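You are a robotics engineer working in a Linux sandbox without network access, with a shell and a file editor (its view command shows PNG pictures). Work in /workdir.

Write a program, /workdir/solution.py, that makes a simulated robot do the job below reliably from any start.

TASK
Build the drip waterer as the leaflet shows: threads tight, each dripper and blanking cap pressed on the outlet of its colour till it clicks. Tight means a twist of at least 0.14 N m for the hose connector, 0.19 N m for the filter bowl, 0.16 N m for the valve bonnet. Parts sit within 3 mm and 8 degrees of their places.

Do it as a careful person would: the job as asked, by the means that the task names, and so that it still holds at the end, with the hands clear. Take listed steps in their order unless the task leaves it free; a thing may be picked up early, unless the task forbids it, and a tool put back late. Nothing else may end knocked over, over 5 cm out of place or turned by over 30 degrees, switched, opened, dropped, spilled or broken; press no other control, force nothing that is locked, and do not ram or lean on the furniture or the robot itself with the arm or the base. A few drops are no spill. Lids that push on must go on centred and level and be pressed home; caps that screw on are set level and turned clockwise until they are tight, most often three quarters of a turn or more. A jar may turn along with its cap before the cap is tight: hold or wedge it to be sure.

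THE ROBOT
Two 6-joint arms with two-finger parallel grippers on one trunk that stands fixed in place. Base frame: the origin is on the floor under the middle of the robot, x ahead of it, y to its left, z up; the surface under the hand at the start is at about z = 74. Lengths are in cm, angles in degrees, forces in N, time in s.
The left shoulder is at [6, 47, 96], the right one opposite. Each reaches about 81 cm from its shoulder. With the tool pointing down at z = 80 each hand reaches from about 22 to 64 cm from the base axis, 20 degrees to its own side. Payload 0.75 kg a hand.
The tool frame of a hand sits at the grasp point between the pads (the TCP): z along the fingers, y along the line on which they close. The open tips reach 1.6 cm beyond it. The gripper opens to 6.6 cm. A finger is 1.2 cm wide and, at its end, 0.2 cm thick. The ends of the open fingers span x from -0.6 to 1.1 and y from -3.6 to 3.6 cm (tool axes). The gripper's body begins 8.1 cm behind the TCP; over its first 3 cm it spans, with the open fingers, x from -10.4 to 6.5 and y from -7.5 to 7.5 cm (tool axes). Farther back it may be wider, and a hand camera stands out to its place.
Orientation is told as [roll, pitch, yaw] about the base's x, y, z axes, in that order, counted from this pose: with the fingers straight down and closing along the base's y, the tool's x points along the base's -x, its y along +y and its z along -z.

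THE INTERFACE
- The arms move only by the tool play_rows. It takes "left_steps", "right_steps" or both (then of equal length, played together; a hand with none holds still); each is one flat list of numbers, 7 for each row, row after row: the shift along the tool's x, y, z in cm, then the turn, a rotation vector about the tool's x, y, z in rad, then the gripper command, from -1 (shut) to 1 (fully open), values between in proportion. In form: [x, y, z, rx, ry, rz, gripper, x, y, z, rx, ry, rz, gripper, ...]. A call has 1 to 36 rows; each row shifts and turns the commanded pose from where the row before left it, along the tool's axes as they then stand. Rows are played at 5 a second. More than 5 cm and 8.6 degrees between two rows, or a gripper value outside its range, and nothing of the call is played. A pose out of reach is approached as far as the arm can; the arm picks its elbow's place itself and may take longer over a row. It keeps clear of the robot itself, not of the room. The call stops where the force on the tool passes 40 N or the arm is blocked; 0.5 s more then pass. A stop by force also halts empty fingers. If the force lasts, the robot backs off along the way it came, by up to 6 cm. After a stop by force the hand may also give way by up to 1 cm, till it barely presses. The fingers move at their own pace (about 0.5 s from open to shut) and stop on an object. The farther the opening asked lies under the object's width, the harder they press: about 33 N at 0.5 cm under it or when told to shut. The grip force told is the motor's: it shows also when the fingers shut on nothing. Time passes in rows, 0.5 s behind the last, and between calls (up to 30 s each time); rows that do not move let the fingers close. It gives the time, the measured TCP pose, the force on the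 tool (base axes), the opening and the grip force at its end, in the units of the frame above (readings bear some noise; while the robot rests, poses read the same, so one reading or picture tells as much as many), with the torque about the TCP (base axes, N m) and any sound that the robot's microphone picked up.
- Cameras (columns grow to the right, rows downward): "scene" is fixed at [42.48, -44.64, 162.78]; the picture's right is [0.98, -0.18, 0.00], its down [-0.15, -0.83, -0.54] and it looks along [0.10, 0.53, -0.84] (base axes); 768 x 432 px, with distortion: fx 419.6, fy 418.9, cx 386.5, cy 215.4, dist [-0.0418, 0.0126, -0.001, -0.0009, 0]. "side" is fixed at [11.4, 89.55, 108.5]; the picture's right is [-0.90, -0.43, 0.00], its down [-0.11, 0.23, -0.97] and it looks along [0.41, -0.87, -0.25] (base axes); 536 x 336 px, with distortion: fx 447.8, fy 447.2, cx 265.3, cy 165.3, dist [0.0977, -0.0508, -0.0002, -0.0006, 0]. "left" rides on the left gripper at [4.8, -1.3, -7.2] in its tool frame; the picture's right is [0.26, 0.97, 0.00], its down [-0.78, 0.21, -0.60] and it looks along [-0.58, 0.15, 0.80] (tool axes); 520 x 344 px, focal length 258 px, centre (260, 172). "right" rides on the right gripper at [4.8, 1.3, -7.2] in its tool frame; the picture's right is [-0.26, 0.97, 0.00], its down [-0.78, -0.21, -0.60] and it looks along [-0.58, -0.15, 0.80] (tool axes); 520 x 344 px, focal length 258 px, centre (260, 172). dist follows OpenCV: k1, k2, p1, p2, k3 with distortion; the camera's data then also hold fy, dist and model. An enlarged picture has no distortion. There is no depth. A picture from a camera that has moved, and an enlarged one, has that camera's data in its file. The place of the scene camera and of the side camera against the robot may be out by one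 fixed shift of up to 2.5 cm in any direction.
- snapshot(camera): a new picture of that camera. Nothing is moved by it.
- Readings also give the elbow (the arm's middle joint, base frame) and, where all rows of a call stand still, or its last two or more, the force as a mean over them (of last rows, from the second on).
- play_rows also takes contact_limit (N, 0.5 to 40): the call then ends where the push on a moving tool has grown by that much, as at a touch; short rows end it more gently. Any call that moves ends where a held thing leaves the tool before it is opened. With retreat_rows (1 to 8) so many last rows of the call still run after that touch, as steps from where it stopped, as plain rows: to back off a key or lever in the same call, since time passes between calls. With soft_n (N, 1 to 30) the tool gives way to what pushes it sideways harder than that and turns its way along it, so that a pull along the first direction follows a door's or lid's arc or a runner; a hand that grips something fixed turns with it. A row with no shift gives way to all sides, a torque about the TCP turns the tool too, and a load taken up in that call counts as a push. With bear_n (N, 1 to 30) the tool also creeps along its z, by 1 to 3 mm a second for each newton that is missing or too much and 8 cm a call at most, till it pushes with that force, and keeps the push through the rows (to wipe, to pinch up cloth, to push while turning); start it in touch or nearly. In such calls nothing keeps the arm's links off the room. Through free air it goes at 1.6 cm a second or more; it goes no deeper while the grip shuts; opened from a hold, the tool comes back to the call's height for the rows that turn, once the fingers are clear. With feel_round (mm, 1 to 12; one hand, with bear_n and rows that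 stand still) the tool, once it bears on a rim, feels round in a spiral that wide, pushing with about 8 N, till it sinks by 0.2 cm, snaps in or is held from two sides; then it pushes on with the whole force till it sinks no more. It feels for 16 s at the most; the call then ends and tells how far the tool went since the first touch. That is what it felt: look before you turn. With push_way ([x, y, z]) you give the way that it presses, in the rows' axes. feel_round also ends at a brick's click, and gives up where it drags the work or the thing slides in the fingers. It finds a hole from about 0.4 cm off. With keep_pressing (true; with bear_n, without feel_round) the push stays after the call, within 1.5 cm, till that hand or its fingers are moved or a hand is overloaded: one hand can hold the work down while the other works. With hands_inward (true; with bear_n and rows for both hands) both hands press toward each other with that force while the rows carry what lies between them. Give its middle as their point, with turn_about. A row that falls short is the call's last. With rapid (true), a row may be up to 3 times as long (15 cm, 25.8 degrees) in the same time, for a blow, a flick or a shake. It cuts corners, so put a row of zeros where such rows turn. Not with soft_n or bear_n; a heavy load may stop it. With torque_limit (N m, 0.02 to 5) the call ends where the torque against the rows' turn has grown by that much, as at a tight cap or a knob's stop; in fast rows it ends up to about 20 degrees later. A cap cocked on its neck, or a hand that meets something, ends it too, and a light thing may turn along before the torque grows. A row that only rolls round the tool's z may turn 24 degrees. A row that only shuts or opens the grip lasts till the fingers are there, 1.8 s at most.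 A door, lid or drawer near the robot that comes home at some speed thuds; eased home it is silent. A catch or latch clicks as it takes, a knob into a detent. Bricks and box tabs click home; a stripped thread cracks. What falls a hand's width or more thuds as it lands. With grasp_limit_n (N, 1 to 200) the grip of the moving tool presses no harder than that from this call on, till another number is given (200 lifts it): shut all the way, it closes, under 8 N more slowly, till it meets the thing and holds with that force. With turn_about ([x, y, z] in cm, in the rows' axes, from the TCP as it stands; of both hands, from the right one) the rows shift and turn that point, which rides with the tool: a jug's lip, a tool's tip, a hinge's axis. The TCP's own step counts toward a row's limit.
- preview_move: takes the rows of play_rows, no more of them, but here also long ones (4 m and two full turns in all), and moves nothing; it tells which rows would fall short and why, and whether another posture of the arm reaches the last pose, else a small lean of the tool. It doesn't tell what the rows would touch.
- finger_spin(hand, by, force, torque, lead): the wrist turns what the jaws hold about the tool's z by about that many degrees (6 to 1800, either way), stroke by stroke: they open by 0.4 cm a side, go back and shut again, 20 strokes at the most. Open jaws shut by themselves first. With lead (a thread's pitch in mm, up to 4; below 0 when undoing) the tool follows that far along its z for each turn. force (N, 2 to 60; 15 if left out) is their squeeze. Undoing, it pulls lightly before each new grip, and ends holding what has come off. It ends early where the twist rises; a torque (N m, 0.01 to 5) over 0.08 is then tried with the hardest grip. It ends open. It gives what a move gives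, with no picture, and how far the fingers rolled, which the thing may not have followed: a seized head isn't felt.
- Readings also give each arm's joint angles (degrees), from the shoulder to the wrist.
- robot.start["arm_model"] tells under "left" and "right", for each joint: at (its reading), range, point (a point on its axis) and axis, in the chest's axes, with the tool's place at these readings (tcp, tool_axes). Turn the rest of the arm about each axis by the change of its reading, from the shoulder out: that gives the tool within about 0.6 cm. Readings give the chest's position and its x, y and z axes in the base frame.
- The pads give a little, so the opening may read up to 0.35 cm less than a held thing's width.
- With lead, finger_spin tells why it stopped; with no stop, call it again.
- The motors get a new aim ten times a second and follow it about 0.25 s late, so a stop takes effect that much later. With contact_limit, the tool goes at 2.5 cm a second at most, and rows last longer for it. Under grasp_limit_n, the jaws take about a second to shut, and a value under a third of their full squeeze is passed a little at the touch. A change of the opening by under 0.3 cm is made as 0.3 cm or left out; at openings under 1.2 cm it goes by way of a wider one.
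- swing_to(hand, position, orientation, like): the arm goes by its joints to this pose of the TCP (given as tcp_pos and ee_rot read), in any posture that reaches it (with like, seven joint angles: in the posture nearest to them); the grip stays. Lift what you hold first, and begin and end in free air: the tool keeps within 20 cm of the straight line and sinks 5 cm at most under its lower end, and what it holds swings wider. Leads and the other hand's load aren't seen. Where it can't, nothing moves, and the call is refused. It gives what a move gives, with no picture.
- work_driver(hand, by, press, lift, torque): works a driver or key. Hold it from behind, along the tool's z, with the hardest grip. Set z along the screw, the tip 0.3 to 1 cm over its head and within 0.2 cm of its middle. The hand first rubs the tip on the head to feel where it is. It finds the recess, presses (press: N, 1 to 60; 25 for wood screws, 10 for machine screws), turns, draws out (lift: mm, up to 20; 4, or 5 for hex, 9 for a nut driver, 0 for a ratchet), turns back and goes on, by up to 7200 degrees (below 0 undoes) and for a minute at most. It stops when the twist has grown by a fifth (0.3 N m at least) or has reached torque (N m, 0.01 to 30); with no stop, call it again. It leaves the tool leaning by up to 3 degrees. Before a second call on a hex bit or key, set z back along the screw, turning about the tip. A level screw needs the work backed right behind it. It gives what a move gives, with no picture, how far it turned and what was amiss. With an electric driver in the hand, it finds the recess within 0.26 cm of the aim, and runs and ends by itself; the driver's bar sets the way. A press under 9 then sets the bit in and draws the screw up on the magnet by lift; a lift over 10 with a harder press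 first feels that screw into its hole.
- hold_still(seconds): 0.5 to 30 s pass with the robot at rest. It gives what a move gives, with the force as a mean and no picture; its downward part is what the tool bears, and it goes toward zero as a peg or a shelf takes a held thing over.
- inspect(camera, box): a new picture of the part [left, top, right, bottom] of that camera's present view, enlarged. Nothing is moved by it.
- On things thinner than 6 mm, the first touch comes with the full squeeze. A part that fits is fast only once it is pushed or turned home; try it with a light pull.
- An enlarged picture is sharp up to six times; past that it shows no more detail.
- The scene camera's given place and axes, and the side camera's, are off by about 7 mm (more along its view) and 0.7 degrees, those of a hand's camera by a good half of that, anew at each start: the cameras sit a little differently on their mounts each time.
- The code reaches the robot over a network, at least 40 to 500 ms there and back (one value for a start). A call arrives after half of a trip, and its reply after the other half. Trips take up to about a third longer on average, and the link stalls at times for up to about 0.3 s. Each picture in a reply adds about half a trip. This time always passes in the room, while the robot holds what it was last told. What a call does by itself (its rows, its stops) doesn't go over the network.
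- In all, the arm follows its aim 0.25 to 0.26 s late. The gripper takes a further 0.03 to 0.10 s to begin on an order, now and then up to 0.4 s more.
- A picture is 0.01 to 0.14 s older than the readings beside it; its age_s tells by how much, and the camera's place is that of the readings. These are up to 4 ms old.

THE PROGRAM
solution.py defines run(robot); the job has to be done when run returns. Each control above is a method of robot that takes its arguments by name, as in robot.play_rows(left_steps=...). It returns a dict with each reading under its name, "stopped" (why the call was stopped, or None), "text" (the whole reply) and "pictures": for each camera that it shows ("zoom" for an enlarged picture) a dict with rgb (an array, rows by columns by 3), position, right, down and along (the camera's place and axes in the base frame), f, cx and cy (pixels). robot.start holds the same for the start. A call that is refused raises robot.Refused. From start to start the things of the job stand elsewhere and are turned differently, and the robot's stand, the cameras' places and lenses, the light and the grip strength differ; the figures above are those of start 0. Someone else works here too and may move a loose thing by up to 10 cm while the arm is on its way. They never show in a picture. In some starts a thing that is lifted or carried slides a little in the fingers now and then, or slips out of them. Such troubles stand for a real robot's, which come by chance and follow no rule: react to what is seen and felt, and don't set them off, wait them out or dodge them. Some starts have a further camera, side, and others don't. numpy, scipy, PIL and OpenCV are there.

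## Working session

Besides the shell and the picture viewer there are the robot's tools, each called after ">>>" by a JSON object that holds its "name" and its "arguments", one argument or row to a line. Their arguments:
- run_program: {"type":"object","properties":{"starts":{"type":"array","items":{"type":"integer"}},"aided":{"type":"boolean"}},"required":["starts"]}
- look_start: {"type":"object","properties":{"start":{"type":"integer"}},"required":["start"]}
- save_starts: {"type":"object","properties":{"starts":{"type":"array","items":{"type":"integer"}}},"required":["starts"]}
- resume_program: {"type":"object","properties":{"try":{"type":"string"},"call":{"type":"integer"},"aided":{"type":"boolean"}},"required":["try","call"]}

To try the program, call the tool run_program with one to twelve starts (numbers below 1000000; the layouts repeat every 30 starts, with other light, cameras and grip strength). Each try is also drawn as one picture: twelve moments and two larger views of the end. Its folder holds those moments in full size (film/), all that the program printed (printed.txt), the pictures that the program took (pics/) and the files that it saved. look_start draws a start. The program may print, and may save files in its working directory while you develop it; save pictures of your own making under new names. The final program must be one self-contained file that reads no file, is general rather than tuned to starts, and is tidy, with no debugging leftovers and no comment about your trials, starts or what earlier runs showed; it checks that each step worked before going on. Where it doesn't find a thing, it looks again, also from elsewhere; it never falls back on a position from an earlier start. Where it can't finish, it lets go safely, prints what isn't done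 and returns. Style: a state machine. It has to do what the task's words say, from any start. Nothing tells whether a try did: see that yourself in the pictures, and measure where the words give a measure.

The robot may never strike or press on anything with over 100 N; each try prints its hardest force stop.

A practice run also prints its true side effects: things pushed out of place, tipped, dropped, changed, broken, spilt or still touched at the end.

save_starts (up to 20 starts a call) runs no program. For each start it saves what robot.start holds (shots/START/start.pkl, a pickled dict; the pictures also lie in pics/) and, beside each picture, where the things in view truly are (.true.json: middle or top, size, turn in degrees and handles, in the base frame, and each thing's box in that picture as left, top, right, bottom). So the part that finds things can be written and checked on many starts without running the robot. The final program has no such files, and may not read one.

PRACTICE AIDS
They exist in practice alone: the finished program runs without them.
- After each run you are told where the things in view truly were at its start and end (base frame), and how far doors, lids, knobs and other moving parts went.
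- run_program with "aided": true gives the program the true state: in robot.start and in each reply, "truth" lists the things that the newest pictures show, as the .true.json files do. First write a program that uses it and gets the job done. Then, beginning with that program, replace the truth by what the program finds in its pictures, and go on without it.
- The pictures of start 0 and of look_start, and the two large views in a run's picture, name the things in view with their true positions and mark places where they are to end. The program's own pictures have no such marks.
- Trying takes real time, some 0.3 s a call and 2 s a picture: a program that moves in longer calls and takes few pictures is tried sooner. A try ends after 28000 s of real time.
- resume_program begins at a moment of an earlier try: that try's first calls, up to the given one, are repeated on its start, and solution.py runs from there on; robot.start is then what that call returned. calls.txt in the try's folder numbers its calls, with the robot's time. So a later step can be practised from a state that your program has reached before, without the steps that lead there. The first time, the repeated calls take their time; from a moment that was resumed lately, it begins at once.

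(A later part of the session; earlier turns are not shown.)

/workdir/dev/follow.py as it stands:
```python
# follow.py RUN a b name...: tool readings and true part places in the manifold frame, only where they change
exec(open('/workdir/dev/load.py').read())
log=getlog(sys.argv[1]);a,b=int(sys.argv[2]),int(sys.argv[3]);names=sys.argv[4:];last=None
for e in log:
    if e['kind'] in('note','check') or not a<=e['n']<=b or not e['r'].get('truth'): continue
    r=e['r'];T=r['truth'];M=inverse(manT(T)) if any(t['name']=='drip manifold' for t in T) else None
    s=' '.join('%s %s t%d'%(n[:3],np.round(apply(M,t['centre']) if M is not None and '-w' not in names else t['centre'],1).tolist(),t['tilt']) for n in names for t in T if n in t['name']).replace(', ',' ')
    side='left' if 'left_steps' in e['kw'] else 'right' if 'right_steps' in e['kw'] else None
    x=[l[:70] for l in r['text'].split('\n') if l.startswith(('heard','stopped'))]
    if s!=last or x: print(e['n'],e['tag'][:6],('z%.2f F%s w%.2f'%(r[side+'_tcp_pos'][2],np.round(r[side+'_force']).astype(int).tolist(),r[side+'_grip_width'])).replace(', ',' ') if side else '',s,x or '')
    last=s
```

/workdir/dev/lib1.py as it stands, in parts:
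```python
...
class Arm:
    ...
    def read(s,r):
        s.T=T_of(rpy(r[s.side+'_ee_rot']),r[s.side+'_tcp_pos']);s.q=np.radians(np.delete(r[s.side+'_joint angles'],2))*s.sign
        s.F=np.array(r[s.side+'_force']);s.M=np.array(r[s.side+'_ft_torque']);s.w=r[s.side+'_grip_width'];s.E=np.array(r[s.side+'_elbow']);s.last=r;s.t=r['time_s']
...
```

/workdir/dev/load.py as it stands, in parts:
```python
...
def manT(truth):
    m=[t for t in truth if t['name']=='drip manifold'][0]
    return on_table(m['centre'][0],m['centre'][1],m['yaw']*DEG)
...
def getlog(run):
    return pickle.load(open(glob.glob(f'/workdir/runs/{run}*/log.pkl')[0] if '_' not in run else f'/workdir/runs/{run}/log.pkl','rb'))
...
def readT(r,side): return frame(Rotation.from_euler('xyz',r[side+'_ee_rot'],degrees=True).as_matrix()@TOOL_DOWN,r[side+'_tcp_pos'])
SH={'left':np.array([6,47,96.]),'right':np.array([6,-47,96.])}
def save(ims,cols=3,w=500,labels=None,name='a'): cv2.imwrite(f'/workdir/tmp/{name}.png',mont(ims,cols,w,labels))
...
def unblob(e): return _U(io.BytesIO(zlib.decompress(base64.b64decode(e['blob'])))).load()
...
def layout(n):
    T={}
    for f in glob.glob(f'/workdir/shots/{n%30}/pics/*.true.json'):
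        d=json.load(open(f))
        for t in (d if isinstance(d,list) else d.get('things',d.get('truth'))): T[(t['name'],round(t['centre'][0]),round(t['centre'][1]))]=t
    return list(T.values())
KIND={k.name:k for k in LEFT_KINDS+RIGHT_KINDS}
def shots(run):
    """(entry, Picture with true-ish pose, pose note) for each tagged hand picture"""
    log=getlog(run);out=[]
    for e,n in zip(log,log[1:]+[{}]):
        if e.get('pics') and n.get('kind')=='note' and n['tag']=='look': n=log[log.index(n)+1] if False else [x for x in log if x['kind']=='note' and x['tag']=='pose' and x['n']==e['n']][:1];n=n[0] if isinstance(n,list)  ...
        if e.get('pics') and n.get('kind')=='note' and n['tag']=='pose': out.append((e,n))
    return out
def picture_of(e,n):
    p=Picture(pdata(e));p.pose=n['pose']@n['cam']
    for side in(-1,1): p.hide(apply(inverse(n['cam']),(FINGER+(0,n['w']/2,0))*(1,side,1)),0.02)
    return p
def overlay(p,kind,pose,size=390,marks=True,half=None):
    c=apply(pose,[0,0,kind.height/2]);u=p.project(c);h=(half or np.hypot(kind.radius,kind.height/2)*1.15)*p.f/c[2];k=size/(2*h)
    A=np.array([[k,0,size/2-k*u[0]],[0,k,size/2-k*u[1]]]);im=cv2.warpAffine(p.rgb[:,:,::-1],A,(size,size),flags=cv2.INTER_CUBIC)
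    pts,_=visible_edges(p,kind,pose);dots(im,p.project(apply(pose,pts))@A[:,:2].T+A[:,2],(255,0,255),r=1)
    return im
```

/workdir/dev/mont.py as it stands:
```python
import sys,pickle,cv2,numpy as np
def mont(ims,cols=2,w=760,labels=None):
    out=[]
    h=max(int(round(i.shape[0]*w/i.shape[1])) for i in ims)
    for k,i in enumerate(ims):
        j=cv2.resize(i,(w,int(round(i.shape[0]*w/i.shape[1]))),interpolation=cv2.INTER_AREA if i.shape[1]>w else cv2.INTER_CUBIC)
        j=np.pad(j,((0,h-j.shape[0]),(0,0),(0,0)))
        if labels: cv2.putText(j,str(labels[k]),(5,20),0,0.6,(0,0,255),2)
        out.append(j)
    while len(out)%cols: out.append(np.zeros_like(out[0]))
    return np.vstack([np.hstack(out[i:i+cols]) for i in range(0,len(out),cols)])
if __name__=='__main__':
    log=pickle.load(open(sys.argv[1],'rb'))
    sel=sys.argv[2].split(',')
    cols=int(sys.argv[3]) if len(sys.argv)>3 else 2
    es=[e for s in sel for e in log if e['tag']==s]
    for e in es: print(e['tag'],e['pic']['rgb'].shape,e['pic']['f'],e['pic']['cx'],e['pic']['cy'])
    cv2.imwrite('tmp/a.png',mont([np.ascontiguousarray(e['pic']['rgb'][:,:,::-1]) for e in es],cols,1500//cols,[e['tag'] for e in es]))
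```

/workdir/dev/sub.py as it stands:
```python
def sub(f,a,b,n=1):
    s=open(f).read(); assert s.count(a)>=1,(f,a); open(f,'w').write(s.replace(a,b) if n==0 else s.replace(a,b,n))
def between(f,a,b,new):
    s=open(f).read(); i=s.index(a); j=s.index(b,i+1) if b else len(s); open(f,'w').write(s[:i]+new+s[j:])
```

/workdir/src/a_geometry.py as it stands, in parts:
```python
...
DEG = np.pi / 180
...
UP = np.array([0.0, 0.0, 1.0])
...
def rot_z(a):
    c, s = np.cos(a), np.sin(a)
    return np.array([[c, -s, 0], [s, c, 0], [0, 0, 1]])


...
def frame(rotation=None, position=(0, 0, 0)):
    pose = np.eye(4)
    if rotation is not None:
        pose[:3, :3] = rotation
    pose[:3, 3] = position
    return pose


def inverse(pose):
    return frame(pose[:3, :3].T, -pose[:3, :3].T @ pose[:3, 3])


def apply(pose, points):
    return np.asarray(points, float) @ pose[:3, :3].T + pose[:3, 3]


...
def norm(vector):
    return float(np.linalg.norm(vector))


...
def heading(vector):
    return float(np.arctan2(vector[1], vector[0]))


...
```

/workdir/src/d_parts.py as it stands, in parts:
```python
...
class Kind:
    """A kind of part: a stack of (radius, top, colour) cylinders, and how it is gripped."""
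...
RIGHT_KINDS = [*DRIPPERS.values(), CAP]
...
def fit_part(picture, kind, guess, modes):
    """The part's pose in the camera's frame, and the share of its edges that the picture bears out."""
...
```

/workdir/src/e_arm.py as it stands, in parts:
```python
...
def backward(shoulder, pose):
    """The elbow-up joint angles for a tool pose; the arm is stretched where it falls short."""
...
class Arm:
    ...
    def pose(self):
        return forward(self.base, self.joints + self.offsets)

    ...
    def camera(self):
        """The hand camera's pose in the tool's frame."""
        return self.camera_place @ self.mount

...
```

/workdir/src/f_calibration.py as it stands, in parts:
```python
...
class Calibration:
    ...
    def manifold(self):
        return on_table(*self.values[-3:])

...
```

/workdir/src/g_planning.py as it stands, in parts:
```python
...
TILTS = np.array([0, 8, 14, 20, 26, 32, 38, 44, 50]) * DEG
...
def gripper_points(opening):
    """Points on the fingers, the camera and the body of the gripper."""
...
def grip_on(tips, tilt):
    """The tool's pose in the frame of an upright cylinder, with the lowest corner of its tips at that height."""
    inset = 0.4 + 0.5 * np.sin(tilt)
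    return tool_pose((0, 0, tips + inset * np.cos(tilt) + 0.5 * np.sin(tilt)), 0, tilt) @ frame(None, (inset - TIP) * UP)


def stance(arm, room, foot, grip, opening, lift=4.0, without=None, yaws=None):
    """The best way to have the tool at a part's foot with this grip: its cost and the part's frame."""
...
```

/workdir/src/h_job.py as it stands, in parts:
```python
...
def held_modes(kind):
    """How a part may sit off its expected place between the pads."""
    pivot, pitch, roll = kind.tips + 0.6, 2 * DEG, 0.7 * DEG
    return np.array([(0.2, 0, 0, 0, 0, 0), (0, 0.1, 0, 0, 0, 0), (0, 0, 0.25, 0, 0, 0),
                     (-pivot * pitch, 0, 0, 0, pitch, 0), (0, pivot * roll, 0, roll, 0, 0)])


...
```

View /workdir/tmp/a.png

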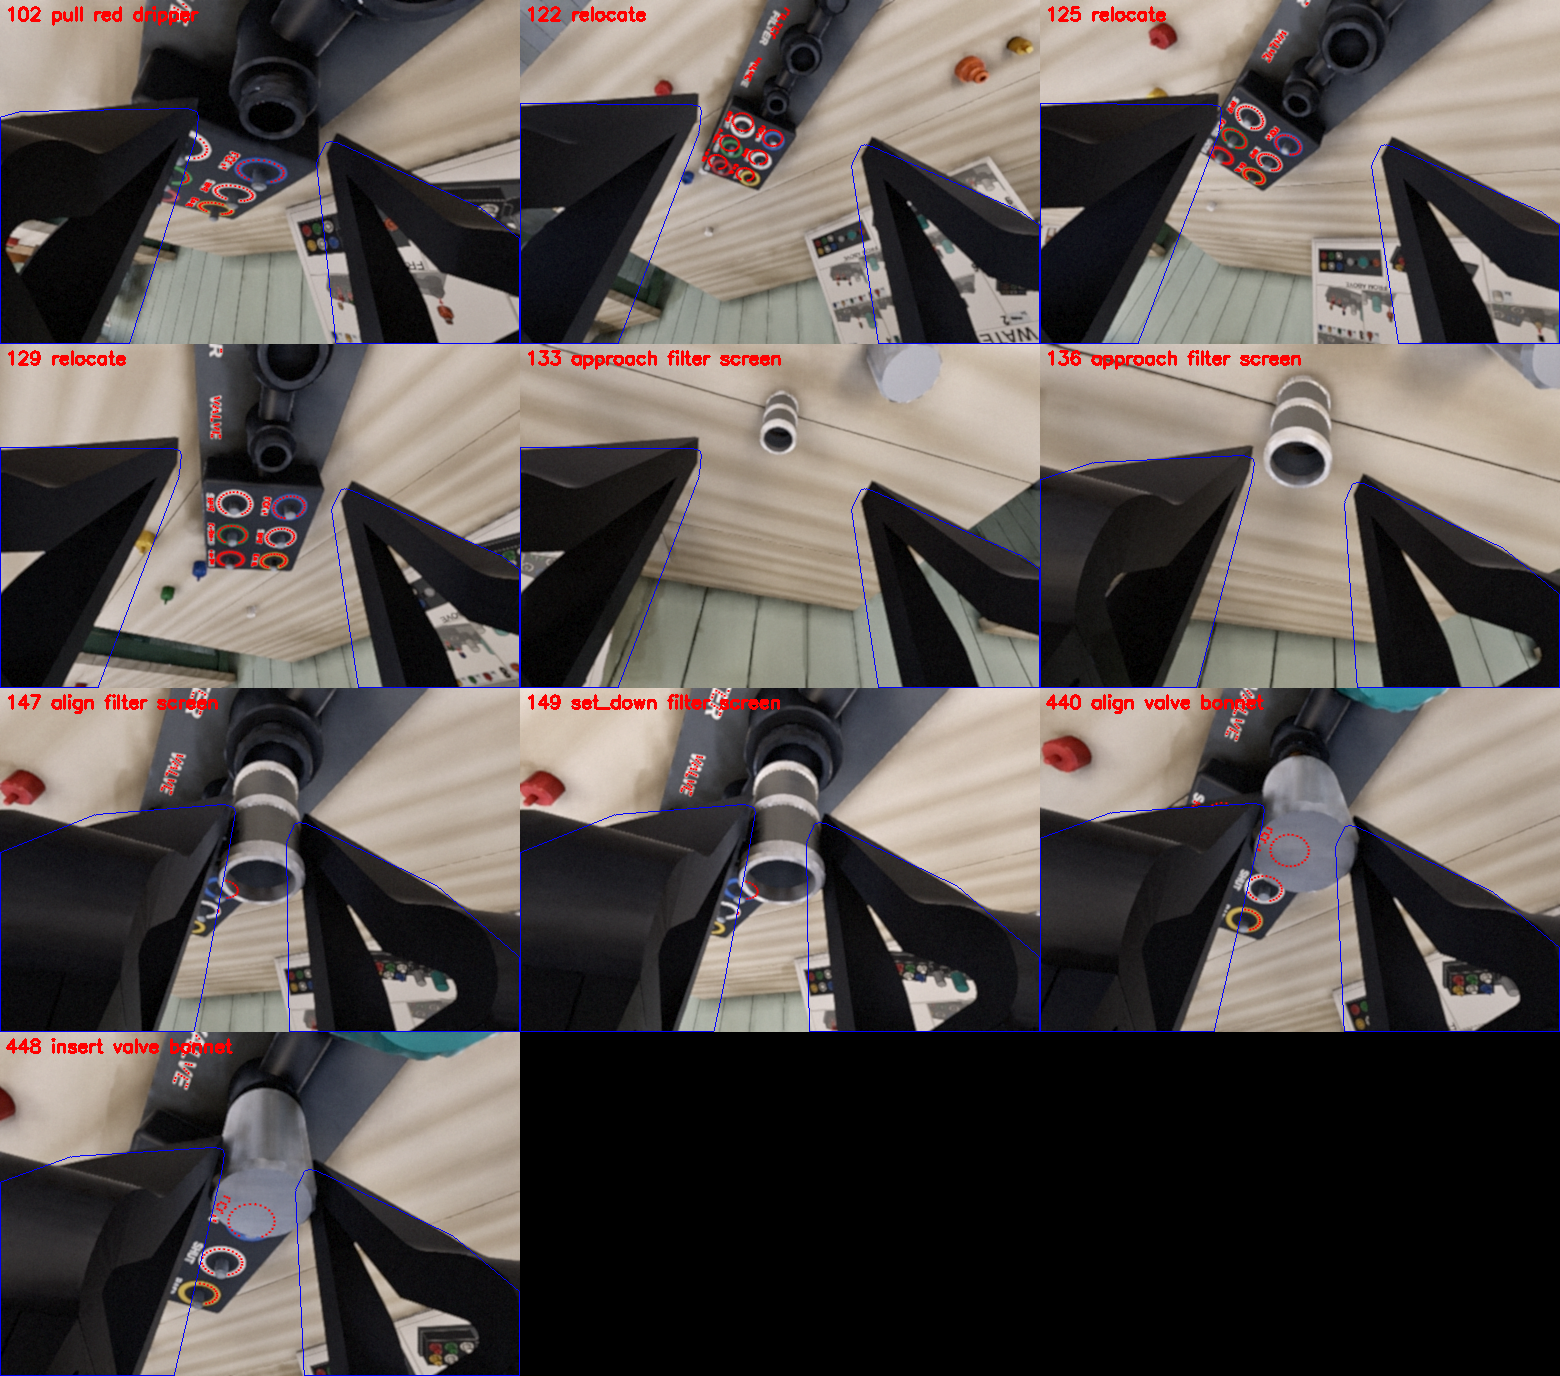

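```bash
cd /workdir && cat > tmp/bias2.py <<'E'
exec(open('/workdir/dev/load.py').read())
import os
D=collections.defaultdict(list)
for run in sorted(os.path.basename(p) for a in sys.argv[1:] for p in glob.glob(f'/workdir/runs/{a}*')):
    log=getlog(run)
    for e in log:
        if e['kind']=='check' and e['tag'].startswith('insert'):
            job,_=unblob(e);k=job.step.kind;M=manT(e['truth']);seat=apply(M,job.step.seat)
            t=min([t for t in e['truth'] if t['name']==k.name],key=lambda t:norm(t['centre']-seat))
            est=apply(inverse(job.room.manifold)@job.arm.pose@job.arm.camera@job.held,[0,0,k.height/2]);tru=apply(inverse(M),t['centre'])
            R=rot_z(heading(job.room.manifold[:,0])-heading(job.place[:,0]))
            D[k.name.split()[-1]].append(np.r_[R@(est-tru),t['tilt']])
for k,v in D.items():
    v=np.array(v);print(k,len(v),'est-true mean',v.mean(0),'sd',v.std(0),'max',np.abs(v).max(0))
E
python3 tmp/bias2.py 024
```

```text
screen 8 est-true mean [ 0.07  0.02 -0.11  0.88] sd [0.04 0.05 0.04 0.33] max [0.14 0.1  0.17 1.  ]
bowl 8 est-true mean [-0.05 -0.05  0.02  0.5 ] sd [0.05 0.05 0.03 0.5 ] max [0.13 0.11 0.07 1.  ]
piston 8 est-true mean [ 0.14  0.04 -0.23  1.25] sd [0.05 0.06 0.05 0.43] max [0.25 0.16 0.27 2.  ]
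spring 8 est-true mean [ 0.19  0.   -0.27  0.62] sd [0.06 0.06 0.11 0.48] max [0.27 0.09 0.42 1.  ]
bonnet 8 est-true mean [-0.08 -0.03  0.05  0.  ] sd [0.06 0.06 0.05 0.  ] max [0.16 0.11 0.14 0.  ]
connector 7 est-true mean [-0.02 -0.02 -0.05  1.  ] sd [0.07 0.08 0.05 0.53] max [0.13 0.13 0.15 2.  ]
dripper 25 est-true mean [ 0.06 -0.03 -0.08  1.24] sd [0.05 0.07 0.04 0.43] max [0.14 0.14 0.17 2.  ]
cap 8 est-true mean [ 0.06 -0.03 -0.08  0.88] sd [0.06 0.05 0.05 0.33] max [0.2  0.12 0.17 1.  ]
```

```bash
cd /workdir && python3 - <<'E'
exec(open('dev/sub.py').read())
between('src/d_parts.py','SCREEN = Kind','CONNECTOR = Kind','''SCREEN = Kind("filter screen", [(1.35, 0.57, "white"), (1.32, 2.3, "slate"), (1.35, 2.87, "white"),
                                (1.32, 4.63, "slate"), (1.37, 5.2, "white")], 1.13, 2.8, 14)
BOWL = Kind("filter bowl", [(2.41, 5.98, "teal"), (2.24, 6.2, "teal")], 0, 3.4, 25)
PISTON = Kind("valve piston", [(0.84, 0.37, "brass"), (0.89, 0.67, "black"), (0.87, 2.39, "brass"),
                               (0.39, 3.28, "brass"), (0.3, 3.4, "brass")], 0, 1.45, 16)
SPRING = Kind("valve spring", [(0.705, 1.9, "steel")], 0.53, 0.7, 8)
BONNET = Kind("valve bonnet", [(1.815, 4.9, "grey"), (1.63, 5.1, "grey")], 0, 3.2, 25)
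''')
E
cat > tmp/bias3.py <<'E'
exec(open('/workdir/dev/load.py').read())
import os
D=collections.defaultdict(list)
for run in sorted(os.path.basename(p) for a in sys.argv[1:] for p in glob.glob(f'/workdir/runs/{a}*')):
    log=getlog(run);sh={e['n']:(e,n) for e,n in shots(run)}
    for e in log:
        if e['kind']=='check' and e['tag'].startswith('insert') and e['n'] in sh:
            job,_=unblob(e);k=KIND[job.step.kind.name];M=manT(e['truth']);seat=apply(M,job.step.seat)
            t=min([t for t in e['truth'] if t['name']==k.name],key=lambda t:norm(t['centre']-seat))
            p=picture_of(*sh[e['n']]);H=job.held
            for i in range(2): H,s=fit_part(p,k,H,held_modes(k))
            T=inverse(job.room.manifold)@job.arm.pose@job.arm.camera@H
            est=apply(T,[0,0,k.height/2]);tru=apply(inverse(M),t['centre'])
            R=rot_z(heading(job.room.manifold[:,0])-heading(job.place[:,0]))
            D[k.name.split()[-1]].append(np.r_[R@(est-tru),(R@T[:3,2])[:2]/DEG,t['tilt'],s])
for k,v in D.items():
    v=np.array(v);print(k,len(v),'est-true mean',v.mean(0),'sd',v.std(0))
E
python3 tmp/bias3.py 024 021
```

```text
screen 12 est-true mean [-0.01  0.01 -0.01 -0.35 -0.17  0.92  0.73] sd [0.04 0.04 0.04 0.19 0.21 0.28 0.04]
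bowl 12 est-true mean [-0.01 -0.01 -0.04  0.31  0.02  0.33  0.83] sd [0.04 0.07 0.04 0.5  0.13 0.47 0.03]
piston 11 est-true mean [ 0.06  0.02 -0.12  0.09  0.01  1.18  0.84] sd [0.04 0.05 0.05 0.41 0.45 0.39 0.04]
spring 12 est-true mean [ 0.18  0.   -0.27  0.13 -0.02  0.58  0.77] sd [0.08 0.06 0.14 0.76 0.25 0.49 0.06]
bonnet 10 est-true mean [-0.03 -0.01 -0.03  0.25  0.05  0.    0.86] sd [0.03 0.06 0.05 0.17 0.15 0.   0.02]
connector 9 est-true mean [-0.02 -0.01 -0.04 -0.05  0.03  1.11  0.8 ] sd [0.06 0.08 0.05 0.17 0.1  0.31 0.02]
dripper 33 est-true mean [ 0.06 -0.03 -0.09  0.41 -0.1   1.58  0.84] sd [0.06 0.06 0.06 0.66 0.18 2.09 0.07]
cap 8 est-true mean [ 0.05 -0.03 -0.07  0.18  0.11  0.88  0.86] sd [0.07 0.05 0.06 0.29 0.26 0.33 0.03]
```

```bash
cd /workdir && cat > tmp/bias4.py <<'E'
exec(open('/workdir/dev/load.py').read())
import os
S=[]
for run in sorted(os.path.basename(p) for a in sys.argv[1:] for p in glob.glob(f'/workdir/runs/{a}*')):
    log=getlog(run);sh={e['n']:(e,n) for e,n in shots(run)}
    for e in log:
        if e['kind']=='check' and e['tag'].startswith('insert valve spring') and e['n'] in sh:
            job,_=unblob(e);M=manT(e['truth']);t=[t for t in e['truth'] if t['name']=='valve spring'][0]
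            X=inverse(job.room.manifold)@job.arm.pose@job.arm.camera;T=X@job.held;T[:3,3]=apply(inverse(M),t['centre'])-UP
            S.append((picture_of(*sh[e['n']]),inverse(X)@T,job.held))
for r,h,b in[(.705,1.9,.53),(.68,1.9,.53),(.68,2,.53),(.66,2,.55),(.68,2,.58),(.7,2,.6),(.68,1.95,0)]:
    k=Kind('s',[(r,h,'steel')],b,.7,8);v=[]
    for p,T,H in S:
        F,s=fit_part(p,k,T,held_modes(k));v.append(np.r_[(inverse(T)@F)[:3,3],s])
    print(r,h,b,np.mean(v,0),np.std(v,0))
save([overlay(p,SPRING,T) for p,T,H in S[:4]]+[overlay(p,SPRING,H) for p,T,H in S[:4]],4,300)
E
rm -f tmp/a.png; python3 tmp/bias4.py 024 021
```

```text
0.705 1.9 0.53 [ 0.07 -0.01 -0.05  0.74] [0.04 0.04 0.08 0.03]
0.68 1.9 0.53 [ 0.04 -0.03 -0.01  0.76] [0.05 0.05 0.09 0.06]
0.68 2 0.53 [ 0.06 -0.02 -0.07  0.72] [0.05 0.05 0.08 0.08]
0.66 2 0.55 [ 0.03 -0.03 -0.03  0.72] [0.04 0.05 0.08 0.08]
0.68 2 0.58 [ 0.06 -0.02 -0.07  0.7 ] [0.05 0.05 0.05 0.07]
0.7 2 0.6 [ 0.07 -0.02 -0.05  0.68] [0.05 0.05 0.09 0.06]
0.68 1.95 0 [ 0.07 -0.03 -0.05  0.74] [0.05 0.06 0.07 0.09]
```

View /workdir/tmp/a.png

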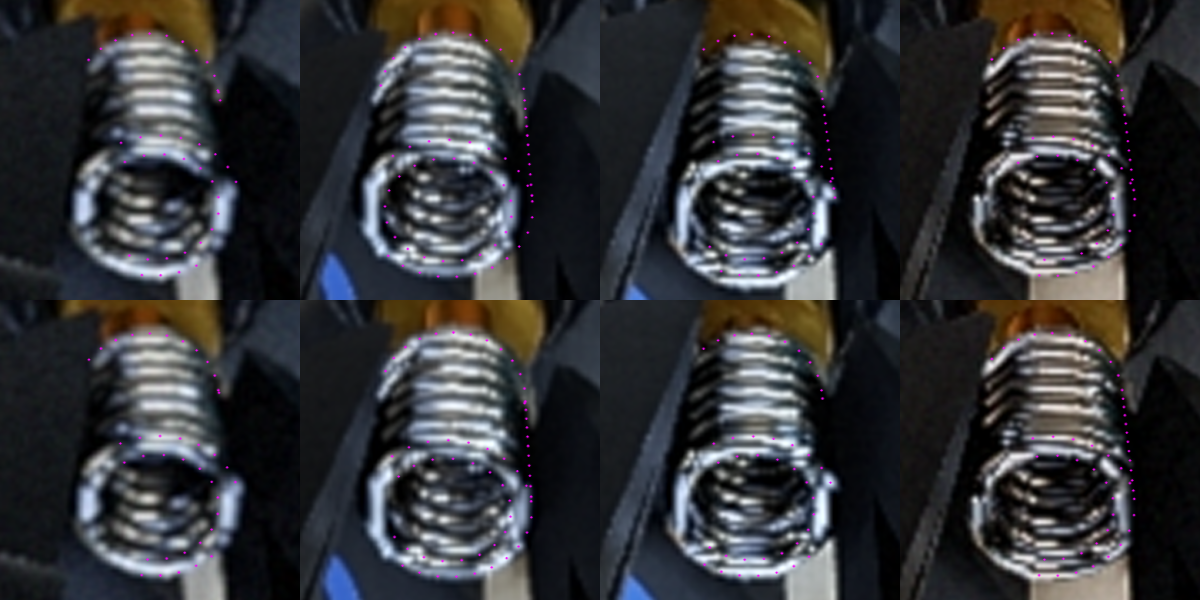

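```bash
cd /workdir && python3 dev/follow.py 024_start7 1066 1085 cap -w | cut -c1-150; python3 - <<'E'
exec(open('/workdir/dev/load.py').read())
log=getlog('024_start7')
e=[e for e in log if e['kind']=='check' and e['n']==808][0];job,_=unblob(e);room=job.room;arm=job.arms[1]
print([(p.kind.name,p.middle) for p in room.loose],room.manifold[:2,3])
part=[p for p in room.loose if 'blue' in p.kind.name][0];step=[s for s in job.steps if s.kind is part.kind][0]
for tilt in TILTS:
    g=grip_on(part.kind.tips,tilt);print(round(tilt/DEG),stance(arm,room,part.pose[:3,3],g,3.8,5,part)[0],stance(arm,room,apply(room.manifold,step.seat),g,3.1,4,part)[0])
print(norm((apply(room.manifold,step.seat)-arm.shoulder)[:2]),norm((part.middle-arm.shoulder)[:2]))
E
rm -f tmp/a.png; python3 dev/fits.py 024_start7 1067-1085
```

```text
1066 set_do z76.17 F[-4 0 -2] w2.69 cap [49.5 -14.1 74.9] t0 cap [50.2 -24.1 74.9] t0 
1080 take b z75.63 F[-5 -3 3] w1.75 cap [49.5 -14.1 74.9] t0 cap [50.2 -24.2 74.9] t0 
1081 take b z75.69 F[-2 0 -5] w1.75 cap [49.5 -14.1 74.9] t0 cap [49.5 -24.5 75.0] t2 
1082 set_do z75.73 F[-1 0 -5] w1.75 cap [49.5 -14.1 74.9] t0 cap [49.6 -24.5 75.0] t2 
1084 set_do z75.81 F[1 1 -4] w1.75 cap [49.5 -14.1 74.9] t0 cap [49.6 -24.5 75.1] t2 
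[('blue dripper', array([ 71.71, -16.41,  75.55])), ('blanking cap', array([ 49.51, -14.11,  74.9 ])), ('blanking cap', array([ 52.7 , -23.41,  74.9 ]))] [45.49  6.49]
0 inf inf
8 inf inf
14 inf inf
20 inf 0.3756762896711132
26 inf 0.16797121363380435
32 inf 0.1692288112684276
38 inf 0.594286063686668
44 inf 1.2359308603407768
50 inf 4.347689622990172
65.56541770633295 72.47654793103767
```

View /workdir/tmp/a.png

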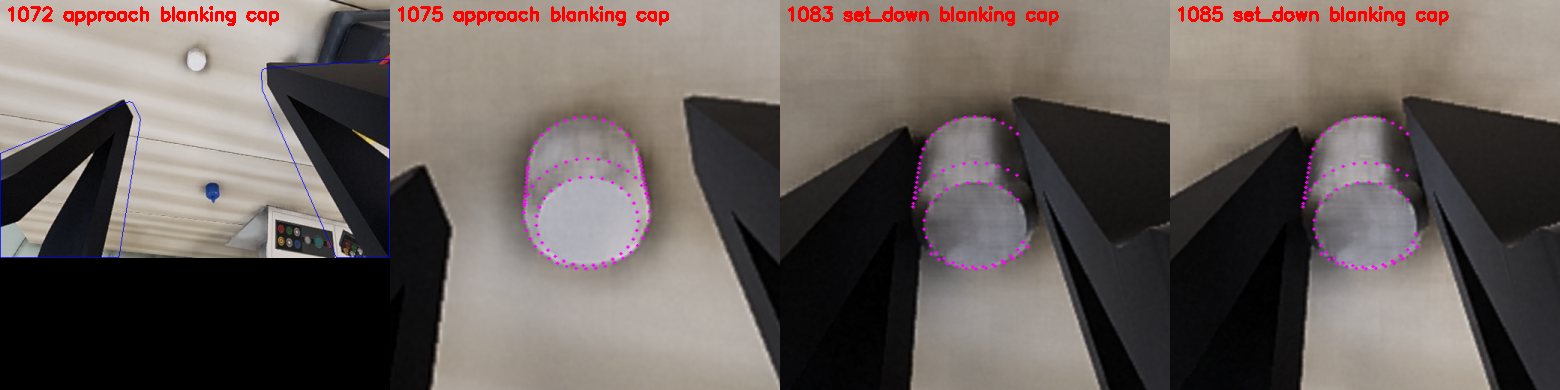

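```bash
cd /workdir && python3 - <<'E'
exec(open('/workdir/dev/load.py').read())
S=pickle.load(open('shots/7/start.pkl','rb'));m=S['arm_model']['right'];print(m['at'],m['range'])
R=[]
for n in range(30):
    for t in layout(n):
        if t['name'] in KIND:
            side='right' if KIND[t['name']] in RIGHT_KINDS else 'left';R.append((round(norm((t['centre']-SH[side])[:2]),1),n,t['name'],t['centre'][:2]))
for r in sorted(R)[::-1][:12]: print(r)
for tips in(0.65,1.1,1.6):
  row=[]
  for tilt in (38,44,47,50,53,56,60):
    g=grip_on(tips,tilt*DEG);best=[0,0]
    for i,(l2,l3) in enumerate([(67.5,30),(69.5,20)]):
      for r in np.arange(60,80,.1):
        q=backward(SH['right'],frame(None,SH['right']*(1,1,0)+(r,0,74))@g)/DEG
        if q[1]<l2 and q[2]>l3 and q[4]>20: best[i]=round(r,1)
    row.append((tilt,*best,round(apply(g,gripper_points(3.8))[:,2].min(),1),round(apply(g,[6.5,0,-7])[2],1)))
  print(tips,np.array(row).tolist())
E
```

```text
[60.45, 16.95, 0.0, 63.86, 0.02, 99.97, 60.51] [[-175.0, 175.0], [-104.0, 70.0], [0.0, 0.0], [2.0, 178.0], [-175.0, 175.0], [-105.0, 126.0], [-175.0, 175.0]]
(72.5, 7, 'blue dripper', [71.7, -16.4])
(72.3, 5, 'blue dripper', [64.7, -4.8])
(71.2, 24, 'blanking cap', [66.5, -9.5])
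(71.1, 21, 'valve bonnet', [76.9, 52.4])
(69.9, 29, 'blanking cap', [70.0, -19.0])
(69.6, 17, 'blanking cap', [69.3, -18.1])
(68.4, 18, 'blue dripper', [63.5, -10.0])
(68.3, 28, 'yellow dripper', [63.1, -9.6])
(68.1, 23, 'blanking cap', [64.4, -12.0])
(67.9, 20, 'blanking cap', [71.2, -27.9])
(67.7, 1, 'blue dripper', [62.4, -9.5])
(67.4, 27, 'blue dripper', [66.8, -17.8])
0.65 [[38.0, 71.1, 71.6, 0.6, 3.7], [44.0, 72.1, 72.7, 0.6, 2.7], [47.0, 0.0, 73.2, 0.6, 2.1], [50.0, 0.0, 0.0, 0.6, 1.6], [53.0, 0.0, 0.0, 0.6, 1.0], [56.0, 61.2, 61.2, 0.5, 0.5], [60.0, 65.0, 65.0, -0.2, -0.2]]
1.1 [[38.0, 71.2, 71.8, 1.1, 4.2], [44.0, 72.3, 72.9, 1.1, 3.1], [47.0, 0.0, 73.4, 1.1, 2.6], [50.0, 0.0, 0.0, 1.1, 2.0], [53.0, 0.0, 0.0, 1.1, 1.5], [56.0, 61.0, 61.0, 0.9, 0.9], [60.0, 64.7, 64.7, 0.2, 0.2]]
1.6 [[38.0, 71.4, 71.9, 1.6, 4.7], [44.0, 72.5, 73.1, 1.6, 3.6], [47.0, 73.0, 73.6, 1.6, 3.1], [50.0, 0.0, 0.0, 1.6, 2.5], [53.0, 0.0, 0.0, 1.6, 2.0], [56.0, 60.6, 60.6, 1.4, 1.4], [60.0, 64.5, 64.5, 0.7, 0.7]]
```

```bash
cd /workdir && grep -h "lost_manifold\|survey\|after_\|!!" runs/024_*/trace.txt | sed -E 's/ +/ /g' | cut -c1-170 | grep -v "choose > survey"; python3 - <<'E'
import re,glob,numpy as np
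R=[]
for f in glob.glob('/workdir/runs/024*/trace.txt'):
    for l in open(f):
        for a,b in re.findall(r'm(\d+)/(\d+)',l): R.append((int(a)/max(int(b),1),int(a),int(b),l[9:15],f[-17:-10]))
R.sort();print(len(R));print([r[1:] for r in R[:14]]);print(sorted([r[1:] for r in R])[:10])
E
grep -h "stopped in" -r runs/024_start0/calls.txt | head -3; sed -E 's/ +/ /g' runs/024_start10/trace.txt | grep -B4 -A3 "choose > survey" | tail -8 | cut -c1-150
```

```text
 124 75 survey > choose 
 106 70 survey > choose 
 132 91 survey > choose 
 248 168 survey > choose 
1511 900 !! press blanking cap GiveUp the blanking cap doesn't click
 106 70 survey > choose 
1281 760 !! press yellow dripper GiveUp the yellow dripper doesn't click
 110 70 survey > choose 
 246 147 align > lost_manifold foot [ 0.04 -0.25 2.79] inhand [0.17 0.11 0.27] [-0.4 -0.4] F [ 2. -1. 4.] s0.79 m16/48
 267 159 lost_manifold > relocate 
 811 460 !! screw valve bonnet GiveUp the valve bonnet doesn't get tight
 100 74 survey > choose 
1105 705 !! press green dripper GiveUp the green dripper doesn't click
 105 74 survey > choose 
1719 1083 !! set_down blanking cap GiveUp there is no room to set down the blanking cap
1720 1085 !! set_down blanking cap GiveUp there is no room to set down the blanking cap
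 130 100 survey > choose 
554
[(16, 48, 'align ', '_start4'), (56, 124, 'calibr', '_start4'), (86, 174, 'calibr', '_start3'), (42, 84, 'align ', '_start3'), (12, 23, 'insert', '_start9'), (75, 137, 'check ', '_start0'), (156, 283, 'calibr', '_start3'), (101, 179, 'calibr', '_start4'), (48, 85, 'align ', '_start3'), (13, 23, 'insert', '_start9'), (114, 198, 'calibr', '_start3'), (40, 67, 'insert', '_start3'), (38, 62, 'align ', '_start3'), (55, 89, 'align ', '_start3')]
[(12, 17, 'check ', '_start1'), (12, 17, 'check ', '_start9'), (12, 23, 'insert', '_start9'), (13, 17, 'check ', 'start10'), (13, 23, 'insert', '_start9'), (16, 48, 'align ', '_start4'), (19, 27, 'align ', '_start9'), (21, 28, 'insert', '_start3'), (21, 28, 'insert', '_start9'), (23, 27, 'insert', '_start3')]
 230 154 insert > check s0.64 m74/77
 231 156 check > choose seen [ 0.09 -0.03 -0.15] m100/111 s0.69
 231 156 choose > approach filter bowl -> seat tilt 0 az 0 at [42.51 54.26]
 242 164 approach > choose s0.06
 242 164 choose > survey 
 248 168 survey > choose 
 248 168 choose > approach filter bowl -> seat tilt 0 az 0 at [51.5 50.26]
 256 175 approach > take s0.79
```

```bash
cd /workdir && cat > tmp/slides.py <<'E'
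exec(open('/workdir/dev/load.py').read())
import os
for run in sorted(os.path.basename(p) for a in sys.argv[1:] for p in glob.glob(f'/workdir/runs/{a}*')):
    log=getlog(run);out=[];h0=None
    for e in log:
        if e['kind']!='play_rows' or not e['r'].get('truth'): continue
        side='left' if 'left_steps' in e['kw'] else 'right';r=e['r'];tag=e['tag'].split(' ',1)
        if tag[0] not in('take','carry','align','set_down') or r[side+'_gripper_force']<3 or r[side+'_grip_width']<1: h0=None;continue
        T=readT(r,side);ts=[t for t in r['truth'] if t['name']==tag[1]]
        if not ts: continue
        t=min(ts,key=lambda t:norm(t['centre']-T[:3,3]));h=np.r_[apply(inverse(T),t['centre']),t['tilt']/10]
        if h0 is not None and (abs(h[2]-h0[2])>0.35 or norm(h[:2]-h0[:2])>0.7 or abs(h[3]-h0[3])>0.35): out.append('%d %s %s %s'%(e['n'],tag[0],tag[1].split()[-1],(h-h0).round(1)))
        h0=h
    print(run,out[:8])
E
python3 tmp/slides.py 021 023 024
```

```text
021_start14 []
021_start2 ['161 carry bowl [-0.2 -0.6  0.5  0.4]', '165 align bowl [-0.1 -0.1 -0.1 -0.6]', '727 align dripper [0.1 0.  0.1 1.1]']
021_start26 []
021_start5 []
023_start11 ['232 carry dripper [-0.1 -0.1  0.6 -0.2]', '306 carry dripper [-0.2  0.1  0.4  0. ]', '373 carry dripper [-0.   0.   0.4 -0.1]', '441 carry cap [-0.2  0.2  0.5  0.1]']
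023_start2 []
023_start26 ['204 align dripper [-0.   0.1 -0.1  0.5]', '207 align dripper [-0.   0.   0.1 -0.6]', '288 align dripper [-0.  -0.  -0.   0.4]', '301 align dripper [ 0.  -0.1  0.  -0.4]']
023_start8 ['123 carry dripper [-0.6 -0.6  0.1  0. ]', '124 carry dripper [-0.4 -0.2  0.5 -0.1]', '272 align dripper [-0.  -0.1  0.  -0.4]', '288 align dripper [-0.1 -0.1  0.   0.5]', '305 align dripper [ 0.  -0.1 -0.   0.8]', '308 align dripper [ 0.  -0.   0.  -1.7]']
024_start0 []
024_start1 ['546 carry dripper [-0.6  0.7 -0.2 -0.1]']
024_start10 []
024_start3 ['184 carry bowl [-0.3  0.3  0.4  0.2]']
024_start4 []
024_start6 []
024_start7 []
024_start9 []
```

```bash
cd /workdir && grep -h "take >\|align >" runs/023_start11/trace.txt | sed -E 's/ +/ /g; s/foot \[[^]]*\]//' | cut -c1-120; grep -h "take >\|align >" runs/021_start2/trace.txt | sed -E 's/ +/ /g; s/foot \[[^]]*\]//' | cut -c1-120 | head -5; python3 dev/follow.py 021_start2 155 166 bowl -w
```

```text
 275 158 take > carry w 2.27 held-plan [ 0.16 -0. 0.14] set2:0.08
 310 175 align > insert  inhand [0.27 0. 0.07] [-1.1 -0.3] F [1. 2. 2.] s0.78 m85/87 set3:0.04 s0.75 m95/104 set5:0.07 s
 406 230 take > carry w 2.27 held-plan [ 0.04 -0. -0.04] set2:0.08
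 446 249 align > insert  inhand [-0.06 0.03 0.15] [-0.8 -0.3] F [-3. -2. 2.] s0.73 m131/143 set6:0.07 s0.72 m107/110 set
 542 304 take > carry w 2.30 held-plan [ 0.01 -0. -0. ] set3:0.05
 558 313 align > insert  inhand [0.05 0.03 0.08] [ 0.3 -0.1] F [4. 4. 2.] s0.80 m88/99 set2:0.04 s0.80 m82/88
 660 371 take > carry w 2.25 held-plan [ 0.08 -0. -0.02] set2:0.02
 688 384 align > insert  inhand [0.13 0.02 0.03] [-0.2 0. ] F [5. 3. 3.] s0.86 m88/90 set6:0.08 s0.87 m86/90
 784 439 take > carry w 1.77 held-plan [ 0.09 -0. -0.01] set2:0.08
 811 452 align > insert  inhand [0.06 0.05 0.08] [-1.2 -0. ] F [4. 4. 3.] s0.82 m168/207 set6:0.03 s0.79 m137/180
 933 517 take > carry w 1.70 held-plan [ 0.31 -0. 0.05] set3:0.05
 958 529 align > insert  inhand [0.46 0.06 0.06] [-0.6 -0.3] F [-5. -4. 2.] s0.77 m95/107 set5:0.03 s0.75 m87/99
 157 117 take > carry w 2.69 held-plan [0.12 0. 0.15] set2:0.05
 183 138 align > insert  inhand [ 0.03 -0. 0.25] [-0.3 -0.6] F [-1. 2. 2.] s0.74 m69/82 set2:0.05 s0.77 m69/77 set2:0.01
 209 159 take > carry w 4.61 held-plan [0.23 0. 0.17] set2:0.07
 226 172 align > insert  inhand [-0.36 -0.12 -0.41] [6. 0.3] F [ 2. -1. 4.] s0.84 m71/86 set1:0.02 s0.81 m71/94 set3:0.0
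 344 226 take > carry w 1.69 held-plan [0.04 0. 0.27] set3:0.05
155 take f z82.49 F[3 0 3] w6.17 bow [52.9 49.8 77.1] t0 
158 take f z78.85 F[0 1 6] w4.61 bow [52.8 49.6 77.1] t0 
159 take f z78.93 F[-1 0 -5] w4.61 bow [52.0 49.5 77.2] t2 
160 carry  z92.74 F[-2 0 -5] w4.61 bow [51.9 49.6 91.0] t2 
161 carry  z93.16 F[9 -6 0] w4.59 bow [42.3 17.5 90.9] t6 
162 carry  z91.29 F[2 -1 4] w4.59 bow [42.1 17.3 89.0] t5 
163 align  z91.17 F[2 -2 4] w4.59 bow [42.1 17.3 88.8] t6 
165 align  z90.67 F[3 -2 4] w4.59 bow [42.4 17.2 88.5] t0 
166 align  z90.63 F[3 -2 4] w4.59 bow [42.3 17.2 88.4] t0 
```

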